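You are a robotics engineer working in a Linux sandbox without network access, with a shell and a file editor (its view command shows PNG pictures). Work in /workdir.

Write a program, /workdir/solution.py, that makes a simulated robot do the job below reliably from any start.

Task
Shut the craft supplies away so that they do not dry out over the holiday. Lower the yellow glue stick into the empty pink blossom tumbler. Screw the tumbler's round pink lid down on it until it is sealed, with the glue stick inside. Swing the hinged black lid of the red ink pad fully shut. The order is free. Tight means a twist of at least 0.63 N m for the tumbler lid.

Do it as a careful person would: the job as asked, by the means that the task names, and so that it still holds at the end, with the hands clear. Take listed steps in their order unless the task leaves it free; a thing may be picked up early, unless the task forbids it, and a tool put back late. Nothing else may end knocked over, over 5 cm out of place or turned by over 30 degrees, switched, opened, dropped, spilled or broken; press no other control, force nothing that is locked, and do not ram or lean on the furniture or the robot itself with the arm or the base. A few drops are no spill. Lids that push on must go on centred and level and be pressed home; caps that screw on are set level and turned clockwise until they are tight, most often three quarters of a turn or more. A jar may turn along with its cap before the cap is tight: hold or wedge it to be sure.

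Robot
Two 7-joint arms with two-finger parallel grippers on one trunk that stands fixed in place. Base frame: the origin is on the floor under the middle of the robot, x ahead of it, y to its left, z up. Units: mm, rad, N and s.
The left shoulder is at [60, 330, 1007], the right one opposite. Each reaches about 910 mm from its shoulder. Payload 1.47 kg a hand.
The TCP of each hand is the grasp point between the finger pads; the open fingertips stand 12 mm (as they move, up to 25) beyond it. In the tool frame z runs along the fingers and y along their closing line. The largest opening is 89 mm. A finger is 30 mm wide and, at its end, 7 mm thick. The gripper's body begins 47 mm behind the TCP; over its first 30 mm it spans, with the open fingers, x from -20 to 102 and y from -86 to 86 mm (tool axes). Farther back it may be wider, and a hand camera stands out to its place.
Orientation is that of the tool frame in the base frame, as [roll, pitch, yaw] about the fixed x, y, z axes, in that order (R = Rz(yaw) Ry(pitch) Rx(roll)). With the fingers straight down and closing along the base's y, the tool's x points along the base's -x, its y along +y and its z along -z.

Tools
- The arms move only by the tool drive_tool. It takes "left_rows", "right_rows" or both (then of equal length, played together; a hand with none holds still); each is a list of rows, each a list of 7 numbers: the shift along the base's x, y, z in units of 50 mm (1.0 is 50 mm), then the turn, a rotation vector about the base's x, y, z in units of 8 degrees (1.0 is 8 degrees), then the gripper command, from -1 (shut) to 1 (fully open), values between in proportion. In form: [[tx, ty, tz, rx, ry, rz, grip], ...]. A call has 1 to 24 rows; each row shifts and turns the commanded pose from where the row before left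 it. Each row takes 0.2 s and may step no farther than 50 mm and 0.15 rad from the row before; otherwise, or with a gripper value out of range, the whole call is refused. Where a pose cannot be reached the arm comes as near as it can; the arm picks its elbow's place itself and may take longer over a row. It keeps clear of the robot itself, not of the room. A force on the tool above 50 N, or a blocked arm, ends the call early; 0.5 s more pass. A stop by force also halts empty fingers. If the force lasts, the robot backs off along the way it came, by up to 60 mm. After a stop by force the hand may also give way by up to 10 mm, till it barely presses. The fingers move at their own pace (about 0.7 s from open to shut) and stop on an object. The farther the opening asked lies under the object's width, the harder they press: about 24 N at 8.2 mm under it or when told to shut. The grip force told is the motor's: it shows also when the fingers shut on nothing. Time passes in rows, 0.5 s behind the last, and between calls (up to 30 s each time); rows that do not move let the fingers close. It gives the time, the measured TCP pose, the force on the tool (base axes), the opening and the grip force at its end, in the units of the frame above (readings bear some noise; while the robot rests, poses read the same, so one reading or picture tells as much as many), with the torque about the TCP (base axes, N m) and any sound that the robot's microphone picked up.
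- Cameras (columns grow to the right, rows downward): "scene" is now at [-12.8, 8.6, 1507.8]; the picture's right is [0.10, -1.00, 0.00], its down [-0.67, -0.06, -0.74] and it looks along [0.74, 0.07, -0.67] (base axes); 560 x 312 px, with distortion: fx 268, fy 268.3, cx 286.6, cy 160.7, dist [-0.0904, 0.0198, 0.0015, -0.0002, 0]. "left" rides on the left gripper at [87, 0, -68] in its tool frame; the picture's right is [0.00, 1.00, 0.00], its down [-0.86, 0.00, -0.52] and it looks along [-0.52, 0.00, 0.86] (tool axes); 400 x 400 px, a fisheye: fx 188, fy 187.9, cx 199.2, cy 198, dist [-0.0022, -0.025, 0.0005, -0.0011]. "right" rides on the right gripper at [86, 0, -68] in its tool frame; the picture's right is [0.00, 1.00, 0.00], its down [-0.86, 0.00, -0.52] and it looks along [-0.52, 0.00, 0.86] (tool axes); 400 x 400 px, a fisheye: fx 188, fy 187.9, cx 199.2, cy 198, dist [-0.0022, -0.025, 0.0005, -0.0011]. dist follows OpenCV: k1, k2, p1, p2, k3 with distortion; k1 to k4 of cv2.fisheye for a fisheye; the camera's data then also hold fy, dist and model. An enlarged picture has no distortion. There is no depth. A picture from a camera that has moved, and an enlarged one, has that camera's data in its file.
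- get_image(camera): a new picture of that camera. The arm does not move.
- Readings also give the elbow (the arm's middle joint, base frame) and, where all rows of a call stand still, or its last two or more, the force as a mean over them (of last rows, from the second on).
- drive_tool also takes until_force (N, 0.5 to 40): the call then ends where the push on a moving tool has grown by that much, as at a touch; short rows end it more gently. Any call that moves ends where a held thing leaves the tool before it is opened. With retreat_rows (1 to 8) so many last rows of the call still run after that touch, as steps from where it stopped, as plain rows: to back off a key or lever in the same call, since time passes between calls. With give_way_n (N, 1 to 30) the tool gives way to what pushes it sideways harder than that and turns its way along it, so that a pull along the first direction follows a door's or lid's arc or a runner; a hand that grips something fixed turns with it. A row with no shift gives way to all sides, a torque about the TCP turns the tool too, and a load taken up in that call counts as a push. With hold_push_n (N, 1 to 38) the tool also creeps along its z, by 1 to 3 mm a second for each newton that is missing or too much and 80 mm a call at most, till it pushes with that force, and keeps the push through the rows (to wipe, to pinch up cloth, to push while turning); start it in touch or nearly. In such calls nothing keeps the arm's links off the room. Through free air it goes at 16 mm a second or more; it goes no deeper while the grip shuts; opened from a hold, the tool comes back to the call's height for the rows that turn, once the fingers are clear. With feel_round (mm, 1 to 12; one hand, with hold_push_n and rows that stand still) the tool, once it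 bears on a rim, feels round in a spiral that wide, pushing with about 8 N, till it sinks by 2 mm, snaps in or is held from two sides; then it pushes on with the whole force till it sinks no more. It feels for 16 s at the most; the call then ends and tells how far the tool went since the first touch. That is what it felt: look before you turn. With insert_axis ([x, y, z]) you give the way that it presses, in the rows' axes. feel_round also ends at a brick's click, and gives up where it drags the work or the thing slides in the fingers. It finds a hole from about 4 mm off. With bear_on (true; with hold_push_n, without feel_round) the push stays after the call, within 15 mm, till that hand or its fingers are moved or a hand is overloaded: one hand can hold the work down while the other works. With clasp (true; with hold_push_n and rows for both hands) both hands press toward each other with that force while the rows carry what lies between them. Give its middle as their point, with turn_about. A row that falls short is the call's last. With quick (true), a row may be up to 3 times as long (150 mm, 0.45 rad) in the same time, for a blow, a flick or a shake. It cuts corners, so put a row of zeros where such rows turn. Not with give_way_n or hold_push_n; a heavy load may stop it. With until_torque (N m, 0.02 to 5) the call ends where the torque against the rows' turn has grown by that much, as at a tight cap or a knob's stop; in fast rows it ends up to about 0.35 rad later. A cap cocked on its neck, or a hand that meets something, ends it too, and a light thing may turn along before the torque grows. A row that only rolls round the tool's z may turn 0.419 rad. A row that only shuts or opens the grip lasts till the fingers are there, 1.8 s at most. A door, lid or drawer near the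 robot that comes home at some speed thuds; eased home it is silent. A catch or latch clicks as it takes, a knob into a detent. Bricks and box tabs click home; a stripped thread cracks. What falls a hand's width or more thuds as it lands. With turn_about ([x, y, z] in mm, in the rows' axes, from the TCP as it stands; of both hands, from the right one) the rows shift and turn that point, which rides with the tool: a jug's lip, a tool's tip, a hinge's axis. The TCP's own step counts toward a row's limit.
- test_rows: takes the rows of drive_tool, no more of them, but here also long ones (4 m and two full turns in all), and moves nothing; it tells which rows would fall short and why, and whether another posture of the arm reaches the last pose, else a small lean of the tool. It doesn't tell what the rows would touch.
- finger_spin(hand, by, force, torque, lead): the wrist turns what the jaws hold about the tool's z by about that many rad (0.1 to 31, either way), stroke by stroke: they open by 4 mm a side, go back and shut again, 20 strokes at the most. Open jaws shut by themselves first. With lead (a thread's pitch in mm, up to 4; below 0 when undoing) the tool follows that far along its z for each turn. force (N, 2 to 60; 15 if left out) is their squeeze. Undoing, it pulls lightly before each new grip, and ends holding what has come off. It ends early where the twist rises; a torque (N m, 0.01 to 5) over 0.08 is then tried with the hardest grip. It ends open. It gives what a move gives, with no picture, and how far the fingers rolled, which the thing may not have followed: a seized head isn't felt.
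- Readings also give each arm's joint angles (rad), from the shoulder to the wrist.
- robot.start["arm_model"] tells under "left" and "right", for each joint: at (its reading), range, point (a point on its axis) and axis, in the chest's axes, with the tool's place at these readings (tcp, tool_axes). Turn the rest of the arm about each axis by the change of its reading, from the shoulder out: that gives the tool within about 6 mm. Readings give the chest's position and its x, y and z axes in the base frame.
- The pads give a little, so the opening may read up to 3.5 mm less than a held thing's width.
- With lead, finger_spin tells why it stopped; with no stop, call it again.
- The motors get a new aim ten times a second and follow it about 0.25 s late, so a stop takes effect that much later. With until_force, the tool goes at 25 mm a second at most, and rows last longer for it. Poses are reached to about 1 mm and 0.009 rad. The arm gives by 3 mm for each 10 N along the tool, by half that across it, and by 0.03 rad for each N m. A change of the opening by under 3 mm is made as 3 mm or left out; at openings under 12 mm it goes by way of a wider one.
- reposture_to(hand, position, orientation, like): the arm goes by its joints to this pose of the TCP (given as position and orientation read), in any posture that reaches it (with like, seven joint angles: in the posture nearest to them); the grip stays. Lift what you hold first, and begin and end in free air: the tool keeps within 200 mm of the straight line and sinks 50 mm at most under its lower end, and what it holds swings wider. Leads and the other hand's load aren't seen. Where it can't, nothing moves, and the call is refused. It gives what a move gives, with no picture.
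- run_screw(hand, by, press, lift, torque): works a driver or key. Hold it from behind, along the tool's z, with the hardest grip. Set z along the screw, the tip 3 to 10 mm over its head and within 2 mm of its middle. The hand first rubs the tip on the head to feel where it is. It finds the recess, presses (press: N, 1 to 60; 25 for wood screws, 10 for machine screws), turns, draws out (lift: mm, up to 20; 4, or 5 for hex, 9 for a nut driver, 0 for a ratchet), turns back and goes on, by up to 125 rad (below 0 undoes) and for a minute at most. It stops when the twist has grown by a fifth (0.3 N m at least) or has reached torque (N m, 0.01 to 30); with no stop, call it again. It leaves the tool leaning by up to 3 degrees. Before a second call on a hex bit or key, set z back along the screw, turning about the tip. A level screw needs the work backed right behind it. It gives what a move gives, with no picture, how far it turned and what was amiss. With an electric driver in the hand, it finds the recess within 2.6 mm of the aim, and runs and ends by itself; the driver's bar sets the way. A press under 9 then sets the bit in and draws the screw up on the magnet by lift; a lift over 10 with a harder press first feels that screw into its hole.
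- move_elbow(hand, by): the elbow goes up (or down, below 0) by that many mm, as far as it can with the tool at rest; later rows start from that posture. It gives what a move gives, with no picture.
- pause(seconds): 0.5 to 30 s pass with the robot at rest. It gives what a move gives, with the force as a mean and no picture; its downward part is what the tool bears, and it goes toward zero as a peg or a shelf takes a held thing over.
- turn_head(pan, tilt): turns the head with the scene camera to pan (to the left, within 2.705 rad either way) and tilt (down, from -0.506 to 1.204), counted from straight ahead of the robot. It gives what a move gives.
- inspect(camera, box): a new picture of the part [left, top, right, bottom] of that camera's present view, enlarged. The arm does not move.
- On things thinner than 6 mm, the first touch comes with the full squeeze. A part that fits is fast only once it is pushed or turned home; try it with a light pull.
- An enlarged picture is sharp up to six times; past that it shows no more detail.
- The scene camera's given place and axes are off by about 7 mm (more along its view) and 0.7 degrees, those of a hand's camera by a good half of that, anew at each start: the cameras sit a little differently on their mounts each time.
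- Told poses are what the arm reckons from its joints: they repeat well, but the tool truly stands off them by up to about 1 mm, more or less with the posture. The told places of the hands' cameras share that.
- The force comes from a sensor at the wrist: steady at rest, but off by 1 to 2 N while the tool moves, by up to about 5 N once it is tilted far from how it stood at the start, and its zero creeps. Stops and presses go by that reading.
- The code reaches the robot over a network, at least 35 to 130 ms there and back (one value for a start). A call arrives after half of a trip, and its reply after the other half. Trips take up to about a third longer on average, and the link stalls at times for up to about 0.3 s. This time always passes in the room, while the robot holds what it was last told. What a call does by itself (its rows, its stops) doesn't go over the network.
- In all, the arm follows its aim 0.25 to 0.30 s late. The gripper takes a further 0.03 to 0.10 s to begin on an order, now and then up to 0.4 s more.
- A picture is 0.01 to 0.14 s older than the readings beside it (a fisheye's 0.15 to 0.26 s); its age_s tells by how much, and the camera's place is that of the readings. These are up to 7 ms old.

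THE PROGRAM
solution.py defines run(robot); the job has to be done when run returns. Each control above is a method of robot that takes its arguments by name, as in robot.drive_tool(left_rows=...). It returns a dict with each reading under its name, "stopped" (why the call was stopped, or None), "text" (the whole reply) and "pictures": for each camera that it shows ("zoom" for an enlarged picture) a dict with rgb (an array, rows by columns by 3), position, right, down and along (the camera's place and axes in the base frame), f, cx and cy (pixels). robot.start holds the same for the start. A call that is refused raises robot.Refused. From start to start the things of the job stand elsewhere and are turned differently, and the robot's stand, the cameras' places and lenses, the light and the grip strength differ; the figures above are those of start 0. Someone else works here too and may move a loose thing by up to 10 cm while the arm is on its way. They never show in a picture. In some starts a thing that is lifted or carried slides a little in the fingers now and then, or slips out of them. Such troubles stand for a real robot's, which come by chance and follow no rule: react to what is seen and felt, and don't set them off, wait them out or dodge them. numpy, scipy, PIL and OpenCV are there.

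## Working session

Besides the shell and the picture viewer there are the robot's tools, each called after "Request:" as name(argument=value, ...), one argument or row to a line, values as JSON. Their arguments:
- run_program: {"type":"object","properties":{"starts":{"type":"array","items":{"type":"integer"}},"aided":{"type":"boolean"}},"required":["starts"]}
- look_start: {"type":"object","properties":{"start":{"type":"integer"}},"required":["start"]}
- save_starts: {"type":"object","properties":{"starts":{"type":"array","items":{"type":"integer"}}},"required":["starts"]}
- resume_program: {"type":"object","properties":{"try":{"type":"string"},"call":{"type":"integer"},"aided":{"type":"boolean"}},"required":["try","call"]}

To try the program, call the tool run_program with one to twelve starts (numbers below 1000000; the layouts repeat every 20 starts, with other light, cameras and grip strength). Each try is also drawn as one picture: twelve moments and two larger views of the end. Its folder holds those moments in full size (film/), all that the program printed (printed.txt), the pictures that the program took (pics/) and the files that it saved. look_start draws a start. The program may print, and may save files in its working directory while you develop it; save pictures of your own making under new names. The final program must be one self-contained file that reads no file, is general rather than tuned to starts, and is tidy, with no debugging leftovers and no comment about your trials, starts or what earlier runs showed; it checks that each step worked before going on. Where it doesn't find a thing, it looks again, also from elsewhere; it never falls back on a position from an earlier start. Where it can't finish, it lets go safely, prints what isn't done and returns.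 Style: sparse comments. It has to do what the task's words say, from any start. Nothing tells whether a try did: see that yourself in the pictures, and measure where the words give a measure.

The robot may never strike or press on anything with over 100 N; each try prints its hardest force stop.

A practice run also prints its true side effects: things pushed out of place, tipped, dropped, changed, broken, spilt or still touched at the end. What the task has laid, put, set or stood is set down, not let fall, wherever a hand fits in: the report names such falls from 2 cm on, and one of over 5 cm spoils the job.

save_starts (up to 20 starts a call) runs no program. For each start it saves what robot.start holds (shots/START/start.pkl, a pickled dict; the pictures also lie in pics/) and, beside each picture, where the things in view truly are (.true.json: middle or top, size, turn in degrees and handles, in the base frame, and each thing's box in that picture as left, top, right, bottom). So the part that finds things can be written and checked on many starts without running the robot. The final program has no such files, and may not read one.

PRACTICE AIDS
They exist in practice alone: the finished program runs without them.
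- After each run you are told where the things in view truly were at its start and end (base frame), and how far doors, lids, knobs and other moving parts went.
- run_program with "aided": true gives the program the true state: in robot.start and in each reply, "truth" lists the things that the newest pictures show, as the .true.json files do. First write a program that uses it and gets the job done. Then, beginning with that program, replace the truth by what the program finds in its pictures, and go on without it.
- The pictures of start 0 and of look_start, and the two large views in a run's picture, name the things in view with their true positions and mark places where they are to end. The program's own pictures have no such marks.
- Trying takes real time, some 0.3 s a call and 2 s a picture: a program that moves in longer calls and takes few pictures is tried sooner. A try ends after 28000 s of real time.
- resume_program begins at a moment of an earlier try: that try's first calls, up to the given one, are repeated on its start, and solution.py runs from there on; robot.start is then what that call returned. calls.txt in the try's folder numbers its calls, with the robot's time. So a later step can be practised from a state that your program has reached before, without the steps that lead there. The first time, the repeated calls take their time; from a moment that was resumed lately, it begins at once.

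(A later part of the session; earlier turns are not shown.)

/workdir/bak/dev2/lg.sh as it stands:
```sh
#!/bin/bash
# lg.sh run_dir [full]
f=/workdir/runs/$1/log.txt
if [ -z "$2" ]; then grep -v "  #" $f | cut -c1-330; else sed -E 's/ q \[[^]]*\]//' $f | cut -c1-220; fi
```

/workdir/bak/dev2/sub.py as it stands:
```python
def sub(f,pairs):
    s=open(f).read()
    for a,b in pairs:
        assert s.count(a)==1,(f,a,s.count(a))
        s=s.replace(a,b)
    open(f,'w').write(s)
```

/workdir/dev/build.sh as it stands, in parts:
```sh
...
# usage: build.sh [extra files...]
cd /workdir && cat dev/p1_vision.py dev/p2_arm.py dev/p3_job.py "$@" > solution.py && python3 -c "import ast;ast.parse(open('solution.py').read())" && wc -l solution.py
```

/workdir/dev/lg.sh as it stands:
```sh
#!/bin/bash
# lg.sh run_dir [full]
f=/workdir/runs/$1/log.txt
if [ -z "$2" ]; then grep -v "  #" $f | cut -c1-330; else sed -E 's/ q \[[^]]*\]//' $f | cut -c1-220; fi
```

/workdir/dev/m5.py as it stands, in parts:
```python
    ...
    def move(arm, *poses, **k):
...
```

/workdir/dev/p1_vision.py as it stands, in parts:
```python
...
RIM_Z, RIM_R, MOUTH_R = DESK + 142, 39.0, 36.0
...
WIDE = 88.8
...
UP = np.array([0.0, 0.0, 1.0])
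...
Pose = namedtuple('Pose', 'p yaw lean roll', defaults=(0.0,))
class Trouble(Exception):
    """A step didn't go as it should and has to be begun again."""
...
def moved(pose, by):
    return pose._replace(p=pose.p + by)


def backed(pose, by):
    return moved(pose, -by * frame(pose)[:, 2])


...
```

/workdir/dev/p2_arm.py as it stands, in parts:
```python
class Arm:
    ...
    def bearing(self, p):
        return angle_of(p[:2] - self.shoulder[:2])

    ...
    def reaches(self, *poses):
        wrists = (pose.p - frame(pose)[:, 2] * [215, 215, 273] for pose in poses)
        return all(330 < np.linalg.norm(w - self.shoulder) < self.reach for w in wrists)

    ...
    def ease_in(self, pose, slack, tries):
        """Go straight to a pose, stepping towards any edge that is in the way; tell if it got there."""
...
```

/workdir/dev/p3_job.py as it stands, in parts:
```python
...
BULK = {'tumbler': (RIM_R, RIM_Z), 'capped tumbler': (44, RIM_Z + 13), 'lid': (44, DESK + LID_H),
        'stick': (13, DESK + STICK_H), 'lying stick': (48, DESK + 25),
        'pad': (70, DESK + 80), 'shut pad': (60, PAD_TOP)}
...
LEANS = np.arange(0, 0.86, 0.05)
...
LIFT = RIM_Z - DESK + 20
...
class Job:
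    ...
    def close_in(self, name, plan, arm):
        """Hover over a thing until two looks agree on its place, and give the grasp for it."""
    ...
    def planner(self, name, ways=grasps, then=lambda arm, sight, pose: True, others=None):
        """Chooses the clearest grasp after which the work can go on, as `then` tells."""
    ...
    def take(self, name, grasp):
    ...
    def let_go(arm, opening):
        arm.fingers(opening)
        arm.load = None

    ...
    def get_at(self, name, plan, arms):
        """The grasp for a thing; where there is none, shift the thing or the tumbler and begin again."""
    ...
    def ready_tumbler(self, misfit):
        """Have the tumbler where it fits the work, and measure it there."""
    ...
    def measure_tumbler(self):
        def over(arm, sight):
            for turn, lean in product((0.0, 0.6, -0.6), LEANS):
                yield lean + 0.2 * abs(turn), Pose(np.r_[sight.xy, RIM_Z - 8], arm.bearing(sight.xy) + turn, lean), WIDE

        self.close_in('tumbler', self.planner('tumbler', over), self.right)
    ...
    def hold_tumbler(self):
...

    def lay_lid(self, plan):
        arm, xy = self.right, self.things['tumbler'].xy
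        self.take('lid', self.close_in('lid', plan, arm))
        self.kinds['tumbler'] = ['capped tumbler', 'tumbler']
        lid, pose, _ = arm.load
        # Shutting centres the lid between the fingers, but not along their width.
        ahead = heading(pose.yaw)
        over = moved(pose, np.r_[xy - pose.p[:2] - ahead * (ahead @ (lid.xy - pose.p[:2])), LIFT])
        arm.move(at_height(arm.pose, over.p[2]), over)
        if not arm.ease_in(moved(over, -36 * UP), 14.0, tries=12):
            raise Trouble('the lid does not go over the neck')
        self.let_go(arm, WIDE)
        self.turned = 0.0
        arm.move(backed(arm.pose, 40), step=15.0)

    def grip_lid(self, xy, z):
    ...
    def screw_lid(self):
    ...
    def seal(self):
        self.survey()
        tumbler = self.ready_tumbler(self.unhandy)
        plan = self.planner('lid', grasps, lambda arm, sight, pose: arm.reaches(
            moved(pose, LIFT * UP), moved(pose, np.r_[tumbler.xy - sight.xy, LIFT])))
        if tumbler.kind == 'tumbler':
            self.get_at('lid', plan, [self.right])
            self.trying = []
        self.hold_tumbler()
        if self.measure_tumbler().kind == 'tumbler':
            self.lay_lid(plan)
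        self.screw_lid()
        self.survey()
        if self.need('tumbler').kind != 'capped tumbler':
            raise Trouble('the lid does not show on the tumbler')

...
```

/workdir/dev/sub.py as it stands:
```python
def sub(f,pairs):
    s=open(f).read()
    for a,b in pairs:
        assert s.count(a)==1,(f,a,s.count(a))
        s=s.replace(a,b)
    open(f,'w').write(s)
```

Request:
run_program(
  starts=[3,5,7,14,18,19],
  aided=true,
)

```text
start 3: the program ran to its end; ended at 243 s after 128 calls; force stops 0; side effects: none; picture: runs/038_start3/film.png
truly, at the start (base frame, mm): glue stick middle [620.0, 70.0, 788.0], turned -90.0 degrees; tumbler top [640.0, -50.0, 744.0], turned -90.0 degrees; blossom tumbler middle [640.0, -50.0, 811.0], turned -90.0 degrees; ink pad lid middle [634.0, 200.0, 784.0], turned to 100.6 degrees (shut 0.0, open 180.0); tumbler lid middle [600.0, -200.0, 751.0], turned -90.0 degrees
truly, at the end (base frame, mm): glue stick middle [620.0, 70.0, 788.0], turned -90.0 degrees; tumbler top [640.0, -50.0, 744.0], turned -91.0 degrees; blossom tumbler middle [640.0, -50.0, 811.0], turned -91.0 degrees; ink pad lid middle [634.0, 200.0, 784.0], turned to 100.6 degrees (shut 0.0, open 180.0); brown gel pen tip middle [771.0, -296.0, 746.0], slid to -0.0 (shut 0.0, open 4.0); ink pad middle [584.0, 200.0, 747.0], turned -90.0 degrees; pale pink highlighter cap middle [794.0, -279.0, 745.0], turned -82.0 degrees; lilac puffy sticker middle [765.0, 258.0, 741.0], turned -90.0 degrees; raised right page middle [855.0, -527.0, 786.0], its own corners [[742.0, -483.0, 753.0], [764.0, -608.0, 802.0], [966.0, -577.0, 802.0], [948.0, -451.0, 753.0]], 96% lying open; blossom notebook middle [834.0, -396.0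, 747.0], turned -81.0 degrees; rose highlighter cap middle [791.0, -264.0, 746.0], turned -83.0 degrees; rose puffy sticker middle [795.0, 282.0, 741.0], turned -90.0 degrees; tumbler lid middle [640.0, -50.0, 880.0], turned -80.0 degrees; coral felt pen cap middle [795.0, -245.0, 746.0], turned -87.0 degrees; sticker sheet middle [800.0, 270.0, 740.0], turned -90.0 degrees; blue wave pen middle [828.0, -299.0, 745.0], turned -84.0 degrees
truly, parts that move: ink pad lid turns from 0 (shut) to 180 (open) degrees: 100.6 at the start, 100.6 to 100.6 on the way, 100.6 at the end; notebook cover turns from 0 (shut) to 180 (open) degrees: 180 at the start, 180 to 180 on the way, 180 at the end; left desk drawer slides from 0 (shut) to 330 (open) mm: 0 at the start, 0 to 0 on the way, 0 at the end; brown gel pen tip slides from 0 (shut) to 4 (open) mm: -0 at the start, -0 to -0 on the way, -0 at the end; brown gel pen clip turns from 0 (shut) to 12 (open) degrees: -0 at the start, -0 to -0 on the way, -0 at the end; blue wave pen clip turns from 0 (shut) to 12 (open) degrees: -0 at the start, -0 to -0 on the way, -0 at the end
seal: the tumbler is not where it was seen
seal: dropped on purpose
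The lid took 339 degrees and 0.92 N m.
True

start 5: the program ran to its end; ended at 246 s after 135 calls; force stops 0; side effects: none; picture: runs/038_start5/film.png
truly, at the start (base frame, mm): glue stick middle [620.0, 20.0, 788.0], turned -90.0 degrees; tumbler top [640.0, -100.0, 744.0], turned -90.0 degrees; blossom tumbler middle [640.0, -100.0, 811.0], turned -90.0 degrees; ink pad lid middle [634.0, 150.0, 784.0], turned to 100.6 degrees (shut 0.0, open 180.0); tumbler lid middle [600.0, -250.0, 751.0], turned -90.0 degrees
truly, at the end (base frame, mm): glue stick middle [620.0, 20.0, 788.0], turned -90.0 degrees; tumbler top [541.0, -84.0, 744.0], turned -99.0 degrees; blossom tumbler middle [541.0, -84.0, 811.0], turned -99.0 degrees; ink pad lid middle [634.0, 150.0, 784.0], turned to 100.6 degrees (shut 0.0, open 180.0); brown gel pen tip middle [771.0, -346.0, 746.0], slid to -0.0 (shut 0.0, open 4.0); tumbler lid middle [541.0, -84.0, 880.0], turned -84.0 degrees; pale pink highlighter cap middle [794.0, -329.0, 745.0], turned -82.0 degrees; rose highlighter cap middle [791.0, -314.0, 746.0], turned -83.0 degrees; coral felt pen cap middle [795.0, -295.0, 746.0], turned -87.0 degrees; blue wave pen middle [828.0, -349.0, 745.0], turned -84.0 degrees; blossom notebook middle [834.0, -446.0, 747.0], turned -81.0 degrees; brown gel pen middle [830.0, -337.0, 745.0], turned -81.0 degrees; raised right page middle [855.0, -577.0, 786.0], its own corners [[742.0, -533.0, 753.0], [764.0, -658.0, 802.0], [966.0, -627.0, 802.0], [948.0, -501.0, 753.0]], 96% lying open; lilac puffy sticker middle [765.0, 208.0, 741.0], turned -90.0 degrees; rose puffy sticker middle [795.0, 232.0, 741.0], turned -90.0 degrees; pale pink highlighter middle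 [850.0, -322.0, 745.0], turned -82.0 degrees
truly, parts that move: ink pad lid turns from 0 (shut) to 180 (open) degrees: 100.6 at the start, 100.6 to 100.6 on the way, 100.6 at the end; left desk drawer slides from 0 (shut) to 330 (open) mm: 0 at the start, 0 to 0 on the way, 0 at the end; brown gel pen tip slides from 0 (shut) to 4 (open) mm: -0 at the start, -0 to -0 on the way, -0 at the end; kitchen scale tare button slides from 0 (shut) to 2 (open) mm: -0 at the start, -0 to -0 on the way, -0 at the end; brown gel pen clip turns from 0 (shut) to 12 (open) degrees: -0 at the start, -0 to -0 on the way, -0 at the end
seal: the views of the tumbler disagree
seal: dropped on purpose
The lid took 342 degrees and 0.87 N m.
True

start 7: the program ran to its end; ended at 768 s after 464 calls; force stops 0; side effects: none; picture: runs/038_start7/film.png
truly, at the start (base frame, mm): glue stick middle [670.0, -30.0, 788.0], turned -90.0 degrees; tumbler top [690.0, -150.0, 744.0], turned -90.0 degrees; blossom tumbler middle [690.0, -150.0, 811.0], turned -90.0 degrees; ink pad lid middle [684.0, 100.0, 784.0], turned to 100.6 degrees (shut 0.0, open 180.0)
truly, at the end (base frame, mm): glue stick middle [670.0, -30.0, 788.0], turned -90.0 degrees; tumbler top [690.0, -157.0, 744.0], turned -92.0 degrees; blossom tumbler middle [690.0, -157.0, 811.0], turned -92.0 degrees; ink pad lid middle [684.0, 100.0, 784.0], turned to 100.6 degrees (shut 0.0, open 180.0); tumbler lid middle [579.0, -278.0, 751.0], turned 95.0 degrees; brown gel pen tip middle [821.0, -396.0, 746.0], slid to -0.0 (shut 0.0, open 4.0); rose highlighter cap middle [841.0, -364.0, 746.0], turned -83.0 degrees; pale pink highlighter cap middle [844.0, -379.0, 745.0], turned -82.0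 degrees; coral felt pen cap middle [845.0, -345.0, 746.0], turned -87.0 degrees; blue wave pen middle [878.0, -399.0, 745.0], turned -84.0 degrees; brown gel pen middle [880.0, -387.0, 745.0], turned -81.0 degrees; blossom notebook middle [884.0, -496.0, 747.0], turned -81.0 degrees; rose highlighter middle [897.0, -357.0, 745.0], turned -83.0 degrees; pale pink highlighter middle [900.0, -372.0, 745.0], turned -82.0 degrees; brown gel pen clip middle [916.0, -385.0, 748.0], turned to -0.0 degrees (shut 0.0, open 12.0); coral felt pen middle [901.0, -342.0, 745.0], turned -87.0 degrees
truly, parts that move: ink pad lid turns from 0 (shut) to 180 (open) degrees: 100.6 at the start, 100.6 to 100.6 on the way, 100.6 at the end; blue wave pen clip turns from 0 (shut) to 12 (open) degrees: -0 at the start, -0 to -0 on the way, -0 at the end; left desk drawer slides from 0 (shut) to 330 (open) mm: 0 at the start, 0 to 0 on the way, 0 at the end; brown gel pen tip slides from 0 (shut) to 4 (open) mm: -0 at the start, -0 to -0 on the way, -0 at the end; brown gel pen clip turns from 0 (shut) to 12 (open) degrees: -0 at the start, -0 to -0 on the way, -0 at the end
seal: dropped on purpose
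seal: the lid does not go over the neck
seal: the lid does not go over the neck
seal: the lid does not go over the neck
seal: the lid does not go over the neck
False

start 14: the program ran to its end; ended at 410 s after 216 calls; force stops 0; side effects: none; picture: runs/038_start14/film.png
truly, at the start (base frame, mm): glue stick middle [570.0, 120.0, 788.0], turned -90.0 degrees; blossom tumbler middle [590.0, 0.0, 811.0], turned -90.0 degrees; ink pad lid middle [584.0, 250.0, 784.0], turned to 100.6 degrees (shut 0.0, open 180.0); tumbler lid middle [550.0, -150.0, 751.0], turned -90.0 degrees
truly, at the end (base frame, mm): glue stick middle [570.0, 120.0, 788.0], turned -90.0 degrees; tumbler top [691.0, -149.0, 744.0], turned -85.0 degrees; blossom tumbler middle [691.0, -149.0, 811.0], turned -85.0 degrees; ink pad lid middle [584.0, 250.0, 784.0], turned to 100.6 degrees (shut 0.0, open 180.0); raised right page middle [805.0, -477.0, 786.0], its own corners [[693.0, -433.0, 753.0], [714.0, -558.0, 802.0], [916.0, -527.0, 802.0], [898.0, -401.0, 753.0]], 96% lying open; lilac puffy sticker middle [715.0, 308.0, 741.0], turned -90.0 degrees; rose puffy sticker middle [745.0, 332.0, 741.0], turned -90.0 degrees; sticker sheet middle [750.0, 320.0, 740.0], turned -90.0 degrees; blossom notebook middle [784.0, -346.0, 747.0], turned -81.0 degrees; ink pad middle [534.0, 250.0, 747.0], turned -90.0 degrees; pale puffy sticker middle [775.0, 308.0, 741.0], turned -90.0 degrees; brown felt pen cap middle [788.0, -677.0, 861.0], turned -12.0 degrees; red felt pen cap middle [777.0, -686.0, 861.0], turned 78.0 degrees; pale pink highlighter cap middle [744.0, -229.0, 745.0], turned -82.0 degrees; notebook cover middle [806.0, -493.0, 742.0], turned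 to 180.0 degrees (shut 0.0, open 180.0); rose highlighter cap middle [741.0, -214.0, 746.0], turned -83.0 degrees
truly, parts that move: ink pad lid turns from 0 (shut) to 180 (open) degrees: 100.6 at the start, 100.6 to 100.6 on the way, 100.6 at the end; notebook cover turns from 0 (shut) to 180 (open) degrees: 180 at the start, 180 to 180 on the way, 180 at the end; left desk drawer slides from 0 (shut) to 330 (open) mm: 0 at the start, 0 to 0 on the way, 0 at the end; brown gel pen tip slides from 0 (shut) to 4 (open) mm: -0 at the start, -0 to -0 on the way, -0 at the end; brown gel pen clip turns from 0 (shut) to 12 (open) degrees: -0 at the start, -0 to -0 on the way, -0 at the end; blue wave pen clip turns from 0 (shut) to 12 (open) degrees: -0 at the start, -0 to -0 on the way, -0 at the end; brown gel pen button slides from 0 (shut) to 5 (open) mm: -0 at the start, -0 to -0 on the way, -0 at the end
seal: dropped on purpose
seal: stopped in row 5 (right hand): the force on the tool changed by as much as was asked (hand on the other arm)
seal: stopped in row 5 (right hand): the force on the tool changed by as much as was asked (hand on the other arm)
seal: stopped in row 6 (right hand): the force on the tool changed by as much as was asked (hand on the other arm)
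seal: the right hand fell short
False

start 18: the program ran to its end; ended at 230 s after 123 calls; force stops 0; side effects: none; picture: runs/038_start18/film.png
truly, at the start (base frame, mm): glue stick middle [570.0, -30.0, 788.0], turned -90.0 degrees; tumbler top [590.0, -150.0, 744.0], turned -90.0 degrees; blossom tumbler middle [590.0, -150.0, 811.0], turned -90.0 degrees; ink pad lid middle [584.0, 100.0, 784.0], turned to 100.6 degrees (shut 0.0, open 180.0); ink pad middle [534.0, 100.0, 747.0], turned -90.0 degrees; tumbler lid middle [550.0, -300.0, 751.0], turned -90.0 degrees
truly, at the end (base frame, mm): glue stick middle [570.0, -30.0, 788.0], turned -90.0 degrees; blossom tumbler middle [591.0, -151.0, 811.0], turned -100.0 degrees; ink pad lid middle [584.0, 100.0, 784.0], turned to 100.6 degrees (shut 0.0, open 180.0); tumbler lid middle [591.0, -151.0, 880.0], turned -89.0 degrees; brown gel pen tip middle [721.0, -396.0, 746.0], slid to -0.0 (shut 0.0, open 4.0); rose highlighter cap middle [741.0, -364.0, 746.0], turned -83.0 degrees; pale pink highlighter cap middle [744.0, -379.0, 745.0], turned -82.0 degrees; coral felt pen cap middle [745.0, -345.0, 746.0], turned -87.0 degrees; blue wave pen middle [778.0, -399.0, 745.0], turned -84.0 degrees; brown gel pen middle [780.0, -387.0, 745.0], turned -81.0 degrees; kitchen scale tare button middle [894.0, 430.0, 819.0], slid to -0.0 (shut 0.0, open 2.0); blossom notebook middle [784.0, -496.0, 747.0], turned -81.0 degrees; rose highlighter middle [797.0, -357.0, 745.0], turned -83.0 degrees; pale pink highlighter middle [800.0, -372.0, 745.0], turned -82.0 degrees; brown gel pen clip middle [816.0, -385.0, 748.0], turned to -0.0 degrees (shut 0.0, open 12.0); coral felt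 pen middle [801.0, -342.0, 745.0], turned -87.0 degrees
truly, parts that move: ink pad lid turns from 0 (shut) to 180 (open) degrees: 100.6 at the start, 100.6 to 100.6 on the way, 100.6 at the end; kitchen scale tare button slides from 0 (shut) to 2 (open) mm: -0 at the start, -0 to -0 on the way, -0 at the end; blue wave pen clip turns from 0 (shut) to 12 (open) degrees: -0 at the start, -0 to -0 on the way, -0 at the end; left desk drawer slides from 0 (shut) to 330 (open) mm: 0 at the start, 0 to 0 on the way, 0 at the end; brown gel pen tip slides from 0 (shut) to 4 (open) mm: -0 at the start, -0 to -0 on the way, -0 at the end; brown gel pen clip turns from 0 (shut) to 12 (open) degrees: -0 at the start, -0 to -0 on the way, -0 at the end
seal: dropped on purpose
The lid took 339 degrees and 0.87 N m.
True

start 19: the program ran to its end; ended at 399 s after 223 calls; force stops 0; side effects: none; picture: runs/038_start19/film.png
truly, at the start (base frame, mm): glue stick middle [620.0, 120.0, 788.0], turned -90.0 degrees; blossom tumbler middle [640.0, 0.0, 811.0], turned -90.0 degrees; ink pad lid middle [634.0, 250.0, 784.0], turned to 100.6 degrees (shut 0.0, open 180.0); tumbler lid middle [600.0, -150.0, 751.0], turned -90.0 degrees
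truly, at the end (base frame, mm): glue stick middle [620.0, 120.0, 788.0], turned -90.0 degrees; tumbler top [645.0, -31.0, 744.0], turned -116.0 degrees; blossom tumbler middle [645.0, -31.0, 811.0], turned -116.0 degrees; ink pad lid middle [634.0, 250.0, 784.0], turned to 100.6 degrees (shut 0.0, open 180.0); ink pad middle [584.0, 250.0, 747.0], turned -90.0 degrees; lilac puffy sticker middle [765.0, 308.0, 741.0], turned -90.0 degrees; raised right page middle [855.0, -477.0, 786.0], its own corners [[743.0, -433.0, 753.0], [764.0, -558.0, 802.0], [966.0, -527.0, 802.0], [948.0, -401.0, 753.0]], 96% lying open; rose puffy sticker middle [795.0, 332.0, 741.0], turned -90.0 degrees; sticker sheet middle [800.0, 320.0, 740.0], turned -90.0 degrees; brown gel pen tip middle [771.0, -246.0, 746.0], slid to -0.0 (shut 0.0, open 4.0); blossom notebook middle [834.0, -346.0, 747.0], turned -81.0 degrees; pale puffy sticker middle [825.0, 308.0, 741.0], turned -90.0 degrees; pale pink highlighter cap middle [794.0, -229.0, 745.0], turned -82.0 degrees; brown felt pen cap middle [838.0, -678.0, 861.0], turned -12.0 degrees; red felt pen cap middle [827.0, -686.0, 861.0], turned 78.0 degrees; rose highlighter cap middle [791.0, -214.0, 746.0], turned -83.0 degrees
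truly, parts that move: ink pad lid turns from 0 (shut) to 180 (open) degrees: 100.6 at the start, 100.6 to 100.6 on the way, 100.6 at the end; notebook cover turns from 0 (shut) to 180 (open) degrees: 180 at the start, 180 to 180 on the way, 180 at the end; left desk drawer slides from 0 (shut) to 330 (open) mm: 0 at the start, 0 to 0 on the way, 0 at the end; brown gel pen tip slides from 0 (shut) to 4 (open) mm: -0 at the start, -0 to -0 on the way, -0 at the end; brown gel pen clip turns from 0 (shut) to 12 (open) degrees: -0 at the start, -0 to -0 on the way, -0 at the end
seal: the views of the tumbler disagree
seal: the fingers met the lid too early
seal: dropped on purpose
The lid took 339 degrees and 1.00 N m.
True
```

```bash
cd /workdir && for s in 14 7 19; do echo "=== $s"; dev/lg.sh 038_start$s | grep -v "fit\|look right.*tumbler" | sed -E 's/\| (stick|pad) [^|]*\|/|/; s/pad \[.*truelid//; s/truestick.*//' | cut -c1-200 | head -$([ $s = 7 ] && echo 16 || echo 30); done
```

```text
=== 14
   7.9 survey tumbler [596.  -4.] s=0.71 err=[ 6. -4.] | lid [ 568. -152.] s=0.91 err=[18. -2.] |  [[550.0, -150.0, 751.0], 0] 
  22.4 mount right [-0.7 -2.1  5.  -0.3  1.   0. ]
  24.0 grasp tumbler right [590.3   0.1 874. ] yaw 0.56 lean 0.00 open 89
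  26.2 look right high lid [ 553. -148.] s=0.91 err=[3. 2.]
  33.1 look right close lid [ 549.9 -150.3] s=0.91 err=[-0.1 -0.3]
  33.1 grasp lid right [ 549.9 -150.3  756.7] yaw 0.35 lean 0.00 open 89
  56.5 grasp tumbler right [590.5   0.9 874. ] yaw 0.56 lean 0.00 open 89
  58.6 look right high lid [ 553.  -148.9] s=0.91 err=[3.  1.1]
  65.0 look right close lid [ 549.8 -150.4] s=0.91 err=[-0.2 -0.4]
  65.0 grasp lid right [ 549.8 -150.4  756.7] yaw 0.35 lean 0.00 open 89
  72.7 DROP at row 5 of 10
  75.3 PRINT seal: dropped on purpose
  88.8 survey tumbler [600.   0.] s=0.58 err=[10.  0.] | lid [564. -76.] s=0.86 err=[18. -1.] |  [[546.0, -75.0, 751.0], 0] 
  97.4 grasp tumbler right [590.5   0.7 862. ] yaw 0.56 lean 0.00 open 89
 115.4 place right [630.  15. 862.]
 120.5 survey tumbler [640.   8.] s=0.80 err=[10. -6.] | lid [564. -76.] s=0.91 err=[18. -1.] |  [[546.0, -75.0, 751.0], 0] 
 126.3 grasp tumbler right [630.4  14.9 874. ] yaw 0.54 lean 0.00 open 89
 131.6 look right high lid [546.4 -77. ] s=0.91 err=[ 0.4 -2. ]
 142.2 look right close lid [545.7 -75.2] s=0.91 err=[-0.3 -0.2]
 142.2 grasp lid right [545.7 -75.2 756.7] yaw -0.12 lean 0.00 open 89
 165.2 grasp tumbler right [630.5  15.1 874. ] yaw 0.54 lean 0.00 open 89
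 167.6 look right high lid [549.2 -74.9] s=0.91 err=[3.2 0.1]
 177.6 PRINT seal: stopped in row 5 (right hand): the force on the tool changed by as much as was asked (hand on the other arm)
 190.7 survey tumbler [640.  12.] s=0.80 err=[10. -3.] | lid [564. -76.] s=0.91 err=[18. -1.] |  [[546.0, -75.0, 751.0], 0] 
 197.9 grasp tumbler right [630.2  14.8 862. ] yaw 0.54 lean 0.00 open 89
 216.4 place right [ 690. -150.  862.]
 221.2 survey tumbler [ 700. -156.] s=0.82 err=[11. -6.] | lid [564. -76.] s=0.91 err=[18. -1.] |  [[546.0, -75.0, 751.0], 0] 
 228.7 grasp tumbler right [ 690.  -149.6  874. ] yaw 0.28 lean 0.00 open 89
 230.8 look right high lid [548.2 -72.5] s=0.91 err=[2.2 2.5]
 237.6 look right close lid [545.5 -75.5] s=0.91 err=[-0.5 -0.5]
=== 7
   7.9 survey tumbler [ 688. -164.] s=0.87 err=[ -2. -14.] | lid [ 652. -316.] s=0.84 err=[  2. -16.] |  [[650.0, -300.0, 751.0], 0] 
  22.0 mount right [-5.6 -1.9  2.9  0.   0.2  0. ]
  23.8 grasp tumbler right [ 690.2 -150.3  874. ] yaw 0.28 lean 0.00 open 89
  26.9 look right high lid [ 652.4 -298.7] s=0.84 err=[2.4 1.3]
  34.0 look right close lid [ 649.5 -300. ] s=0.84 err=[-0.5  0. ]
  34.0 grasp lid right [ 649.5 -300.   756.7] yaw 0.05 lean 0.00 open 89
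  58.5 grasp tumbler right [ 690.3 -152.1  874. ] yaw 0.28 lean 0.00 open 89
  60.9 look right high lid [ 652.8 -298.3] s=0.84 err=[2.8 1.7]
  68.3 look right close lid [ 649.6 -299.5] s=0.84 err=[-0.4  0.5]
  68.3 grasp lid right [ 649.6 -299.5  756.7] yaw 0.05 lean 0.00 open 89
  76.3 DROP at row 7 of 10
  79.0 PRINT seal: dropped on purpose
  91.1 survey tumbler [ 688. -168.] s=0.90 err=[ -2. -16.] | lid [ 580. -296.] s=0.87 err=[  3. -16.] |  [[577.0, -280.0, 751.0], 180] 
  98.4 grasp tumbler right [ 690.  -151.9  874. ] yaw 0.28 lean 0.00 open 89
 100.8 look right high lid [ 578.1 -277.8] s=0.87 err=[1.1 2.2]
 107.8 look right close lid [ 574.8 -279.4] s=0.87 err=[-2.2  0.6]
=== 19
   7.9 survey tumbler [632.  -4.] s=0.76 err=[-8. -4.] | lid [ 600. -152.] s=0.91 err=[ 0. -2.] |  [[600.0, -150.0, 751.0], 0] 
  20.5 PRINT seal: the views of the tumbler disagree
  25.9 survey tumbler [684. -80.] s=0.84 err=[-6. -4.] | lid [ 600. -156.] s=0.90 err=[ 0. -6.] |  [[600.0, -150.0, 751.0], 0] 
  40.9 mount right [-5.5 -2.6  6.  -0.   0.3  0. ]
  40.9 grasp tumbler right [689.1 -76.4 862. ] yaw 0.38 lean 0.00 open 89
  56.9 place right [645. -30. 862.]
  61.9 survey tumbler [640. -36.] s=0.82 err=[-6. -5.] | lid [ 600. -156.] s=0.90 err=[ 0. -6.] |  [[600.0, -150.0, 751.0], 0] 
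  67.6 grasp tumbler right [645.8 -32.  874. ] yaw 0.47 lean 0.00 open 89
  70.6 look right high lid [ 599.3 -150.9] s=0.90 err=[-0.7 -0.9]
  77.9 look right close lid [ 598.7 -151.1] s=0.90 err=[-1.3 -1.1]
  77.9 grasp lid right [ 598.7 -151.1  756.7] yaw 0.32 lean 0.00 open 89
 100.4 grasp tumbler right [645.4 -32.8 874. ] yaw 0.47 lean 0.00 open 89
 103.3 look right high lid [ 599.5 -150.8] s=0.90 err=[-0.5 -0.8]
 109.8 look right close lid [ 598.6 -151.3] s=0.90 err=[-1.4 -1.3]
 109.8 grasp lid right [ 598.6 -151.3  756.7] yaw 0.32 lean 0.00 open 89
 151.3 PRINT seal: the fingers met the lid too early
 164.1 survey tumbler [640. -36.] s=0.81 err=[-6. -5.] | lid [ 600. -152.] s=0.91 err=[ 0. -2.] |  [[600.0, -150.0, 751.0], 0] 
 169.9 grasp tumbler right [645.  -31.9 874. ] yaw 0.47 lean 0.00 open 89
 173.8 look right high lid [ 599.4 -153.2] s=0.91 err=[-0.6 -3.2]
 180.3 look right close lid [ 598.4 -150.1] s=0.91 err=[-1.6 -0.1]
 180.3 grasp lid right [ 598.4 -150.1  756.7] yaw -1.18 lean 0.00 open 89
 205.9 grasp tumbler right [645.1 -32.2 874. ] yaw 0.47 lean 0.00 open 89
 210.4 look right high lid [ 599.1 -152. ] s=0.91 err=[-0.9 -2. ]
 216.9 look right close lid [ 598.3 -150.3] s=0.91 err=[-1.7 -0.3]
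 216.9 grasp lid right [ 598.3 -150.3  756.7] yaw -1.18 lean 0.00 open 89
 224.7 DROP at row 4 of 9
 227.2 PRINT seal: dropped on purpose
 240.7 survey tumbler [640. -36.] s=0.82 err=[-6. -5.] | lid [ 600. -152.] s=0.90 err=[ 2. -3.] |  [[598.0, -149.0, 751.0], 0] 
 247.9 grasp tumbler right [645.2 -31.9 874. ] yaw 0.47 lean 0.00 open 89
 251.7 look right high lid [ 597.9 -150.8] s=0.90 err=[-0.1 -1.8]
```

View /workdir/runs/038_start14/film.png

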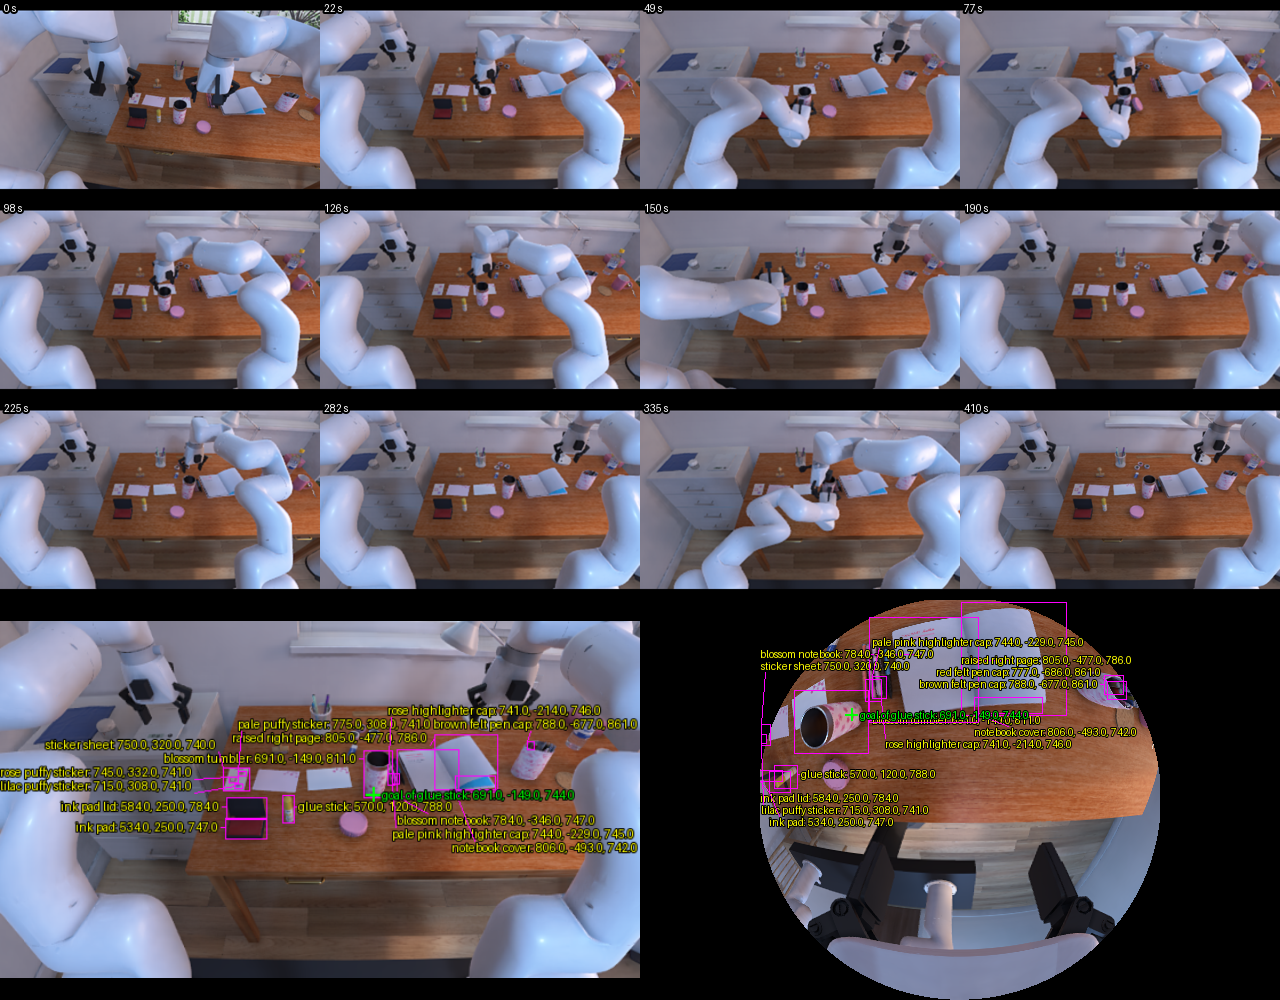

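```bash
cd /workdir && grep -h "look right close lid" runs/02*/log.txt runs/03*/log.txt | sed -E 's/.*err=\[(.*)\]/\1/' | awk '{printf "(%.1f,%.1f) ", $1, $2}'; echo; grep -h "close capped" runs/0*/log.txt | cut -c1-120 | head; dev/lg.sh 038_start19 full | awk '$1>=109 && $1<=152' | cut -c1-170
```

```text
(0.5,0.5) (-0.8,-0.3) (0.1,-0.6) (1.1,1.2) (1.2,-1.6) (-0.2,0.1) (0.8,-0.4) (0.6,-0.2) (0.3,0.4) (2.0,-0.6) (0.9,-0.6) (-0.3,-0.8) (-1.3,-1.4) (-0.4,-0.1) (-0.4,-0.1) (-0.1,-0.5) (0.0,-0.2) (-0.8,-0.6) (-0.5,-0.4) (0.0,-0.2) (-0.3,-0.2) (-0.1,-0.3) (-0.2,-0.4) (-0.3,-0.2) (-0.5,-0.5) (-0.2,-0.3) (0.5,0.3) (0.6,-0.4) (-0.9,-0.1) (-0.9,0.1) (-0.7,-0.7) (-0.8,-0.0) (-1.3,-1.1) (-1.4,-1.3) (-1.6,-0.1) (-1.7,-0.3) (-0.8,-0.0) (-1.0,0.2) (-0.7,0.4) (-0.3,0.3) (0.2,0.8) (0.4,0.7) (-0.4,0.2) (-0.1,0.4) (-0.6,0.6) (-0.4,0.6) (-0.5,0.0) (-0.4,0.5) (-2.2,0.6) (-2.1,0.6) (-1.9,-0.1) (-1.6,0.2) (-2.0,-0.2) (-1.7,-0.1) (-1.4,0.2) (-1.4,0.3) (-1.3,0.4) (-1.8,0.1) (-1.5,-0.1) 
 109.8   #69 r driv 6 {'until_force': 10.0} [599.2, -150.7, 821.4] [-3.14, 0.0, 0.32] F [0.2, -0.2, 0.7] Tz 0.0 w 88.7 0.0 
 109.8    fit lid score 0.98 agree 0.82 [ 598.6 -151.3]
 109.8 look right close lid [ 598.6 -151.3] s=0.90 err=[-1.4 -1.3]
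 109.8 grasp lid right [ 598.6 -151.3  756.7] yaw 0.32 lean 0.00 open 89
 110.9   #71 r driv 2  [598.3, -151.5, 800.8] [3.14, 0.0, 0.32] F [0.2, -0.2, 0.7] Tz 0.0 w 88.7 0.0 
 112.0   #72 r driv 2  [598.7, -150.9, 801.6] [3.14, 0.0, 0.32] F [0.1, 0.0, 0.7] Tz 0.0 w 88.7 0.1 
 114.8   #73 r driv 15 {'until_force': 5.0} [598.7, -151.5, 772.4] [3.14, 0.0, 0.32] F [-0.2, -0.3, 0.3] Tz 0.02 w 88.7 0.0 stopped in row 9 (
 115.7   #74 r driv 1  [598.8, -151.4, 772.1] [-3.14, 0.0, 0.32] F [0.8, -0.2, 2.2] Tz -0.03 w 88.7 0.0 
 116.7   #75 r driv 2  [598.2, -151.6, 771.9] [-3.14, 0.0, 0.32] F [1.1, -0.8, 1.7] Tz -0.02 w 88.7 0.0 
 118.1   #76 r driv 4  [597.8, -149.7, 777.4] [3.14, 0.0, 0.32] F [0.2, -0.2, 0.2] Tz 0.0 w 88.7 0.0 
 118.9   #77 r driv 1  [597.6, -151.0, 776.4] [3.14, 0.0, 0.32] F [0.2, -0.4, 0.2] Tz 0.0 w 88.7 0.1 
 120.0   #78 r driv 2  [597.6, -150.9, 776.5] [3.14, 0.0, 0.32] F [0.1, -0.4, 0.1] Tz -0.01 w 88.7 0.1 
 121.7   #79 r driv 10 {'until_force': 5.0} [598.2, -151.2, 772.0] [-3.14, -0.0, 0.32] F [-0.3, -0.3, 0.5] Tz 0.01 w 88.7 0.0 stopped in row 5 (
 122.5   #80 r driv 1  [597.9, -151.5, 771.3] [-3.14, -0.0, 0.32] F [0.0, -1.0, 2.1] Tz 0.02 w 88.7 0.3 
 123.5   #81 r driv 2  [597.8, -151.4, 771.2] [-3.13, -0.0, 0.32] F [0.3, -1.3, 2.8] Tz 0.01 w 88.7 0.0 
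 125.0   #82 r driv 4  [597.0, -149.7, 776.0] [-3.14, -0.0, 0.32] F [-0.1, -0.2, 0.6] Tz 0.0 w 88.7 0.2 
 126.0   #83 r driv 2  [597.1, -149.7, 776.0] [-3.14, -0.0, 0.32] F [-0.1, -0.2, 0.6] Tz 0.0 w 88.7 0.1 
 127.9   #84 r driv 10 {'until_force': 5.0} [597.0, -150.5, 771.3] [-3.14, -0.0, 0.33] F [-0.5, -1.2, 1.4] Tz 0.03 w 88.7 0.0 stopped in row 7 (
 128.8   #85 r driv 1  [597.3, -150.1, 770.9] [-3.14, -0.0, 0.33] F [-1.3, -2.4, 3.2] Tz 0.13 w 88.7 0.0 
 129.8   #86 r driv 2  [597.3, -150.1, 770.8] [-3.14, -0.0, 0.33] F [-1.0, -2.2, 3.1] Tz 0.11 w 88.7 0.0 
 131.2   #87 r driv 4  [596.4, -149.3, 775.0] [-3.14, -0.0, 0.32] F [1.2, -1.2, 0.3] Tz -0.03 w 88.7 0.0 
 132.0   #88 r driv 1  [596.3, -148.1, 775.6] [-3.14, -0.0, 0.32] F [0.8, -2.3, -0.4] Tz 0.0 w 88.3 0.0 
 133.1   #89 r driv 2  [596.3, -148.1, 775.6] [3.14, -0.0, 0.32] F [0.8, -2.4, -0.4] Tz 0.0 w 88.3 0.0 
 134.7   #90 r driv 10 {'until_force': 5.0} [596.4, -147.7, 773.9] [-3.14, -0.0, 0.32] F [1.1, -0.5, 0.8] Tz -0.02 w 88.7 0.1 stopped in row 5 (
 135.5   #91 r driv 1  [596.1, -147.9, 773.4] [-3.14, -0.0, 0.32] F [1.3, -0.5, 2.8] Tz 0.0 w 88.7 0.0 
 136.5   #92 r driv 2  [596.2, -147.9, 772.9] [3.14, -0.0, 0.32] F [1.3, -0.3, 2.9] Tz 0.01 w 88.7 0.0 
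 138.0   #93 r driv 4  [596.4, -148.1, 777.7] [3.14, 0.0, 0.32] F [0.0, 0.0, 0.2] Tz -0.01 w 88.7 0.0 
 138.8   #94 r driv 1  [596.4, -149.5, 777.3] [3.14, 0.0, 0.31] F [0.4, -0.1, 0.5] Tz 0.0 w 88.7 0.0 
 139.8   #95 r driv 2  [596.5, -149.4, 777.4] [3.14, 0.0, 0.31] F [0.3, -0.2, 0.3] Tz 0.0 w 88.7 0.1 
 141.9   #96 r driv 11 {'until_force': 5.0} [597.0, -150.8, 769.0] [-3.14, 0.0, 0.31] F [0.6, -1.0, 1.3] Tz -0.03 w 88.7 0.1 stopped in row 8 (
 142.8   #97 r driv 1  [597.4, -150.4, 768.6] [-3.14, -0.0, 0.32] F [0.0, -2.1, 3.5] Tz 0.06 w 88.7 0.1 
 143.8   #98 r driv 2  [597.1, -150.2, 768.2] [-3.13, 0.0, 0.32] F [0.3, -2.3, 3.4] Tz 0.06 w 88.7 0.0 
 145.2   #99 r driv 4  [596.0, -148.6, 773.0] [3.14, 0.0, 0.32] F [-0.1, 0.2, 0.3] Tz 0.0 w 88.7 0.1 
 146.2   #100 r driv 2  [596.1, -148.7, 773.1] [3.14, 0.0, 0.31] F [0.0, 0.1, 0.3] Tz -0.01 w 88.7 0.1 
 147.7   #101 r driv 9 {'until_force': 5.0} [596.5, -148.8, 771.5] [-3.14, 0.0, 0.32] F [0.5, -0.6, 0.7] Tz 0.0 w 88.7 0.1 stopped in row 4 (
 148.7   #102 r driv 1  [595.8, -148.9, 770.7] [-3.14, 0.0, 0.31] F [0.2, -1.4, 3.4] Tz 0.03 w 88.7 0.4 
 149.8   #103 r driv 2  [595.6, -149.1, 770.2] [-3.14, 0.0, 0.32] F [-0.2, -3.7, 4.6] Tz 0.07 w 88.7 0.0 
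 151.3   #104 r driv 4  [595.9, -147.7, 775.7] [3.14, 0.0, 0.31] F [0.4, -0.9, 0.8] Tz -0.01 w 88.7 0.1 
 151.3 PRINT seal: the fingers met the lid too early
```

```bash
cd /workdir && mkdir -p bak/dev3 && cp dev/p*.py bak/dev3/ && python3 - <<'EOF'
import sys; sys.path.insert(0,'dev')
from sub import sub
sub('dev/p3_job.py',[
("""    def lay_lid(self, plan):
        arm, xy = self.right, self.things['tumbler'].xy
        self.take('lid', self.close_in('lid', plan, arm))
""","""    def lay_lid(self):
        arm, xy = self.right, self.things['tumbler'].xy
        plan = self.planner('lid', grasps, lambda arm, sight, pose: arm.reaches(
            moved(pose, LIFT * UP), moved(pose, np.r_[xy - sight.xy, LIFT])))
        self.take('lid', self.get_at('lid', plan, [arm]))
"""),
("""        if not arm.ease_in(moved(over, -36 * UP), 14.0, tries=12):
            raise Trouble('the lid does not go over the neck')
        self.let_go(arm, WIDE)
        self.turned = 0.0
        arm.move(backed(arm.pose, 40), step=15.0)
""","""        if not arm.ease_in(moved(over, -40 * UP), 18.0, tries=12):
            raise Trouble('the lid does not go over the neck')
        if arm.pose.p[2] < over.p[2] - 39.5:
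            raise Trouble('the tumbler is not under the lid')
        self.let_go(arm, WIDE)
        self.things.update(lid=None, tumbler=self.things['tumbler']._replace(kind='capped tumbler'))
        self.turned = 0.0
        arm.move(backed(arm.pose, 40), step=15.0)
"""),
("""        tumbler = self.ready_tumbler(self.unhandy)
        plan = self.planner('lid', grasps, lambda arm, sight, pose: arm.reaches(
            moved(pose, LIFT * UP), moved(pose, np.r_[tumbler.xy - sight.xy, LIFT])))
        if tumbler.kind == 'tumbler':
            self.get_at('lid', plan, [self.right])
            self.trying = []
        self.hold_tumbler()
        if self.measure_tumbler().kind == 'tumbler':
            self.lay_lid(plan)
        self.screw_lid()
""","""        if self.ready_tumbler(self.unhandy).kind == 'tumbler':
            self.lay_lid()
        self.hold_tumbler()
        self.measure_tumbler()
        self.screw_lid()
"""),
("""            for turn, lean in product((0.0, 0.6, -0.6), LEANS):
                yield lean + 0.2 * abs(turn), Pose(np.r_[sight.xy, RIM_Z - 8], arm.bearing(sight.xy) + turn, lean), WIDE
""","""            p = np.r_[sight.xy, BULK[sight.kind][1] - 8]
            for turn, lean in product((0.0, 0.6, -0.6), LEANS):
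                yield lean + 0.2 * abs(turn), Pose(p, arm.bearing(p) + turn, lean), WIDE
"""),
])
EOF
for r in 030_start1 030_start8 030_start10 030_start18; do grep -A12 "grasp lid" runs/$r/log.txt | tail -13 | grep "until_force': 5.0" | sed -E 's/ q \[[^]]*\]//' | cut -c1-150; done; grep -A22 "grasp lid" runs/030_start10/log.txt | tail -22 | sed -E 's/ q \[[^]]*\]//' | cut -c1-150
```

```text
 169.2   #104 r driv 15 {'until_force': 5.0} [750.6, -301.2, 757.8] [3.14, -0.05, 0.05] F [-0.2, 0.1, 0.4] Tz 0.0 w 88.7 0.1 
 178.7   #108 r driv 15 {'until_force': 5.0} [689.1, -152.3, 894.0] [3.14, -0.05, 0.05] F [-0.1, 0.1, 0.8] Tz 0.0 w 86.1 25.2 stopped in row 14 
 191.7   #118 r driv 15 {'until_force': 5.0} [699.3, -99.9, 757.6] [3.14, -0.05, 0.05] F [-0.4, -0.1, 0.7] Tz 0.0 w 88.9 0.0 
 201.4   #123 r driv 15 {'until_force': 5.0} [629.3, 15.2, 890.8] [-3.14, -0.06, 0.04] F [-0.3, 0.3, 1.3] Tz 0.01 w 86.3 26.2 stopped in row 15 
 159.8   #97 r driv 15 {'until_force': 5.0} [598.6, -251.8, 757.9] [-3.14, 0.0, 0.14] F [0.5, -0.2, 0.4] Tz -0.01 w 88.8 0.1 
 167.3   #101 r driv 15 {'until_force': 5.0} [552.1, -109.2, 906.9] [-3.14, 0.0, 0.15] F [0.1, -0.1, 0.5] Tz -0.01 w 86.0 27.3 stopped in row 8 (
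 174.3   #106 r driv 14 {'until_force': 5.0} [550.7, -108.7, 896.7] [-3.14, 0.0, 0.15] F [-0.3, 0.0, 0.9] Tz -0.02 w 86.0 27.1 stopped in row 11 
 135.5   #83 r driv 15 {'until_force': 5.0} [549.7, -300.0, 757.8] [-3.14, 0.0, 0.06] F [0.5, 0.0, -0.4] Tz 0.02 w 88.9 0.1 
 144.7   #88 r driv 15 {'until_force': 5.0} [590.2, -150.5, 891.4] [3.14, 0.0, 0.06] F [0.5, -0.1, 0.8] Tz 0.0 w 86.8 27.3 stopped in row 14 
 154.8   #95 r driv 2  [598.2, -251.6, 802.2] [-3.14, 0.0, 0.14] F [0.0, 0.1, 0.2] Tz -0.01 w 88.8 0.1 
 155.8   #96 r driv 2  [598.3, -251.6, 802.4] [-3.14, 0.0, 0.14] F [-0.1, 0.2, 0.3] Tz -0.01 w 88.8 0.0 
 159.8   #97 r driv 15 {'until_force': 5.0} [598.6, -251.8, 757.9] [-3.14, 0.0, 0.14] F [0.5, -0.2, 0.4] Tz -0.01 w 88.8 0.1 
 161.4   #98 r driv 1  [598.4, -251.7, 758.0] [-3.14, 0.0, 0.14] F [0.3, -0.1, 0.8] Tz -0.01 w 86.0 27.8 
 164.2   #99 r driv 10  [551.7, -109.4, 920.4] [-3.14, 0.0, 0.15] F [0.1, -0.1, 0.0] Tz -0.01 w 86.0 27.5 
 165.2   #100 r driv 2  [551.8, -109.6, 920.5] [-3.14, 0.0, 0.15] F [0.2, 0.3, -0.3] Tz -0.01 w 86.0 26.9 
 167.3   #101 r driv 15 {'until_force': 5.0} [552.1, -109.2, 906.9] [-3.14, 0.0, 0.15] F [0.1, -0.1, 0.5] Tz -0.01 w 86.0 27.3 stopped in row 8 (
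 168.2   #102 r driv 1  [552.1, -109.1, 906.8] [-3.14, 0.0, 0.15] F [-0.4, -0.5, 3.4] Tz 0.01 w 86.0 27.5 
 169.2   #103 r driv 2  [552.2, -109.1, 906.7] [-3.14, 0.0, 0.15] F [-0.5, -0.5, 3.8] Tz 0.0 w 86.0 27.5 
 170.6   #104 r driv 4  [550.7, -109.2, 911.1] [-3.14, 0.0, 0.14] F [0.3, 0.0, -0.3] Tz -0.01 w 86.0 27.8 
 171.6   #105 r driv 2  [550.8, -109.2, 911.0] [-3.14, 0.0, 0.14] F [0.2, -0.2, -0.4] Tz -0.01 w 86.0 27.5 
 174.3   #106 r driv 14 {'until_force': 5.0} [550.7, -108.7, 896.7] [-3.14, 0.0, 0.15] F [-0.3, 0.0, 0.9] Tz -0.02 w 86.0 27.1 stopped in row 11 
 175.6   #107 r driv 1  [550.7, -108.7, 896.7] [-3.14, 0.0, 0.14] F [0.2, 0.2, 0.1] Tz -0.02 w 88.8 0.2 
 177.1   #108 r driv 4  [550.6, -109.2, 936.1] [-3.14, 0.0, 0.15] F [0.4, 0.2, 0.1] Tz -0.01 w 88.8 0.0 
 178.1   #109 r driv 2  [550.5, -109.1, 936.4] [-3.14, 0.0, 0.14] F [0.2, 0.2, 0.2] Tz -0.01 w 88.8 0.1 
 183.1   #110 r driv 22  [552.6, -108.8, 923.8] [3.14, 0.0, 3.02] F [0.3, 0.0, 0.4] Tz -0.01 w 88.8 0.1 
 184.1   #111 r driv 2  [552.6, -108.8, 924.0] [3.14, 0.0, 3.02] F [0.4, 0.2, 0.4] Tz -0.01 w 88.8 0.1 
 187.8   #112 r driv 15 {'until_force': 5.0} [552.5, -108.8, 888.3] [3.14, 0.0, 3.02] F [0.1, 0.1, 0.1] Tz -0.01 w 88.8 0.1 
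 188.8   #113 r driv 2  [552.6, -108.7, 888.7] [3.14, 0.0, 3.02] F [0.1, 0.3, 0.0] Tz -0.01 w 88.8 0.0 
 190.3   #114 r driv 1  [552.9, -108.9, 888.9] [3.14, 0.0, 3.02] F [-0.1, 1.9, 0.4] Tz 0.04 w 86.3 27.5 
 195.8   #115 r driv 24 {'hold_push_n': 6.0, 'until_torque': 0.25} [552.1, -109.1, 887.5] [3.14, 0.0, 0.62] F [-3.5, -0.3, 6.1] Tz 0.08 w 86.3 27.7 
 200.6   #116 r driv 21 {'hold_push_n': 6.0, 'until_torque': 0.25} [552.3, -107.9, 886.3] [3.14, -0.0, -1.48] F [-2.3, 1.6, 4.3] Tz 0.07 w 86.3 27.8 
```

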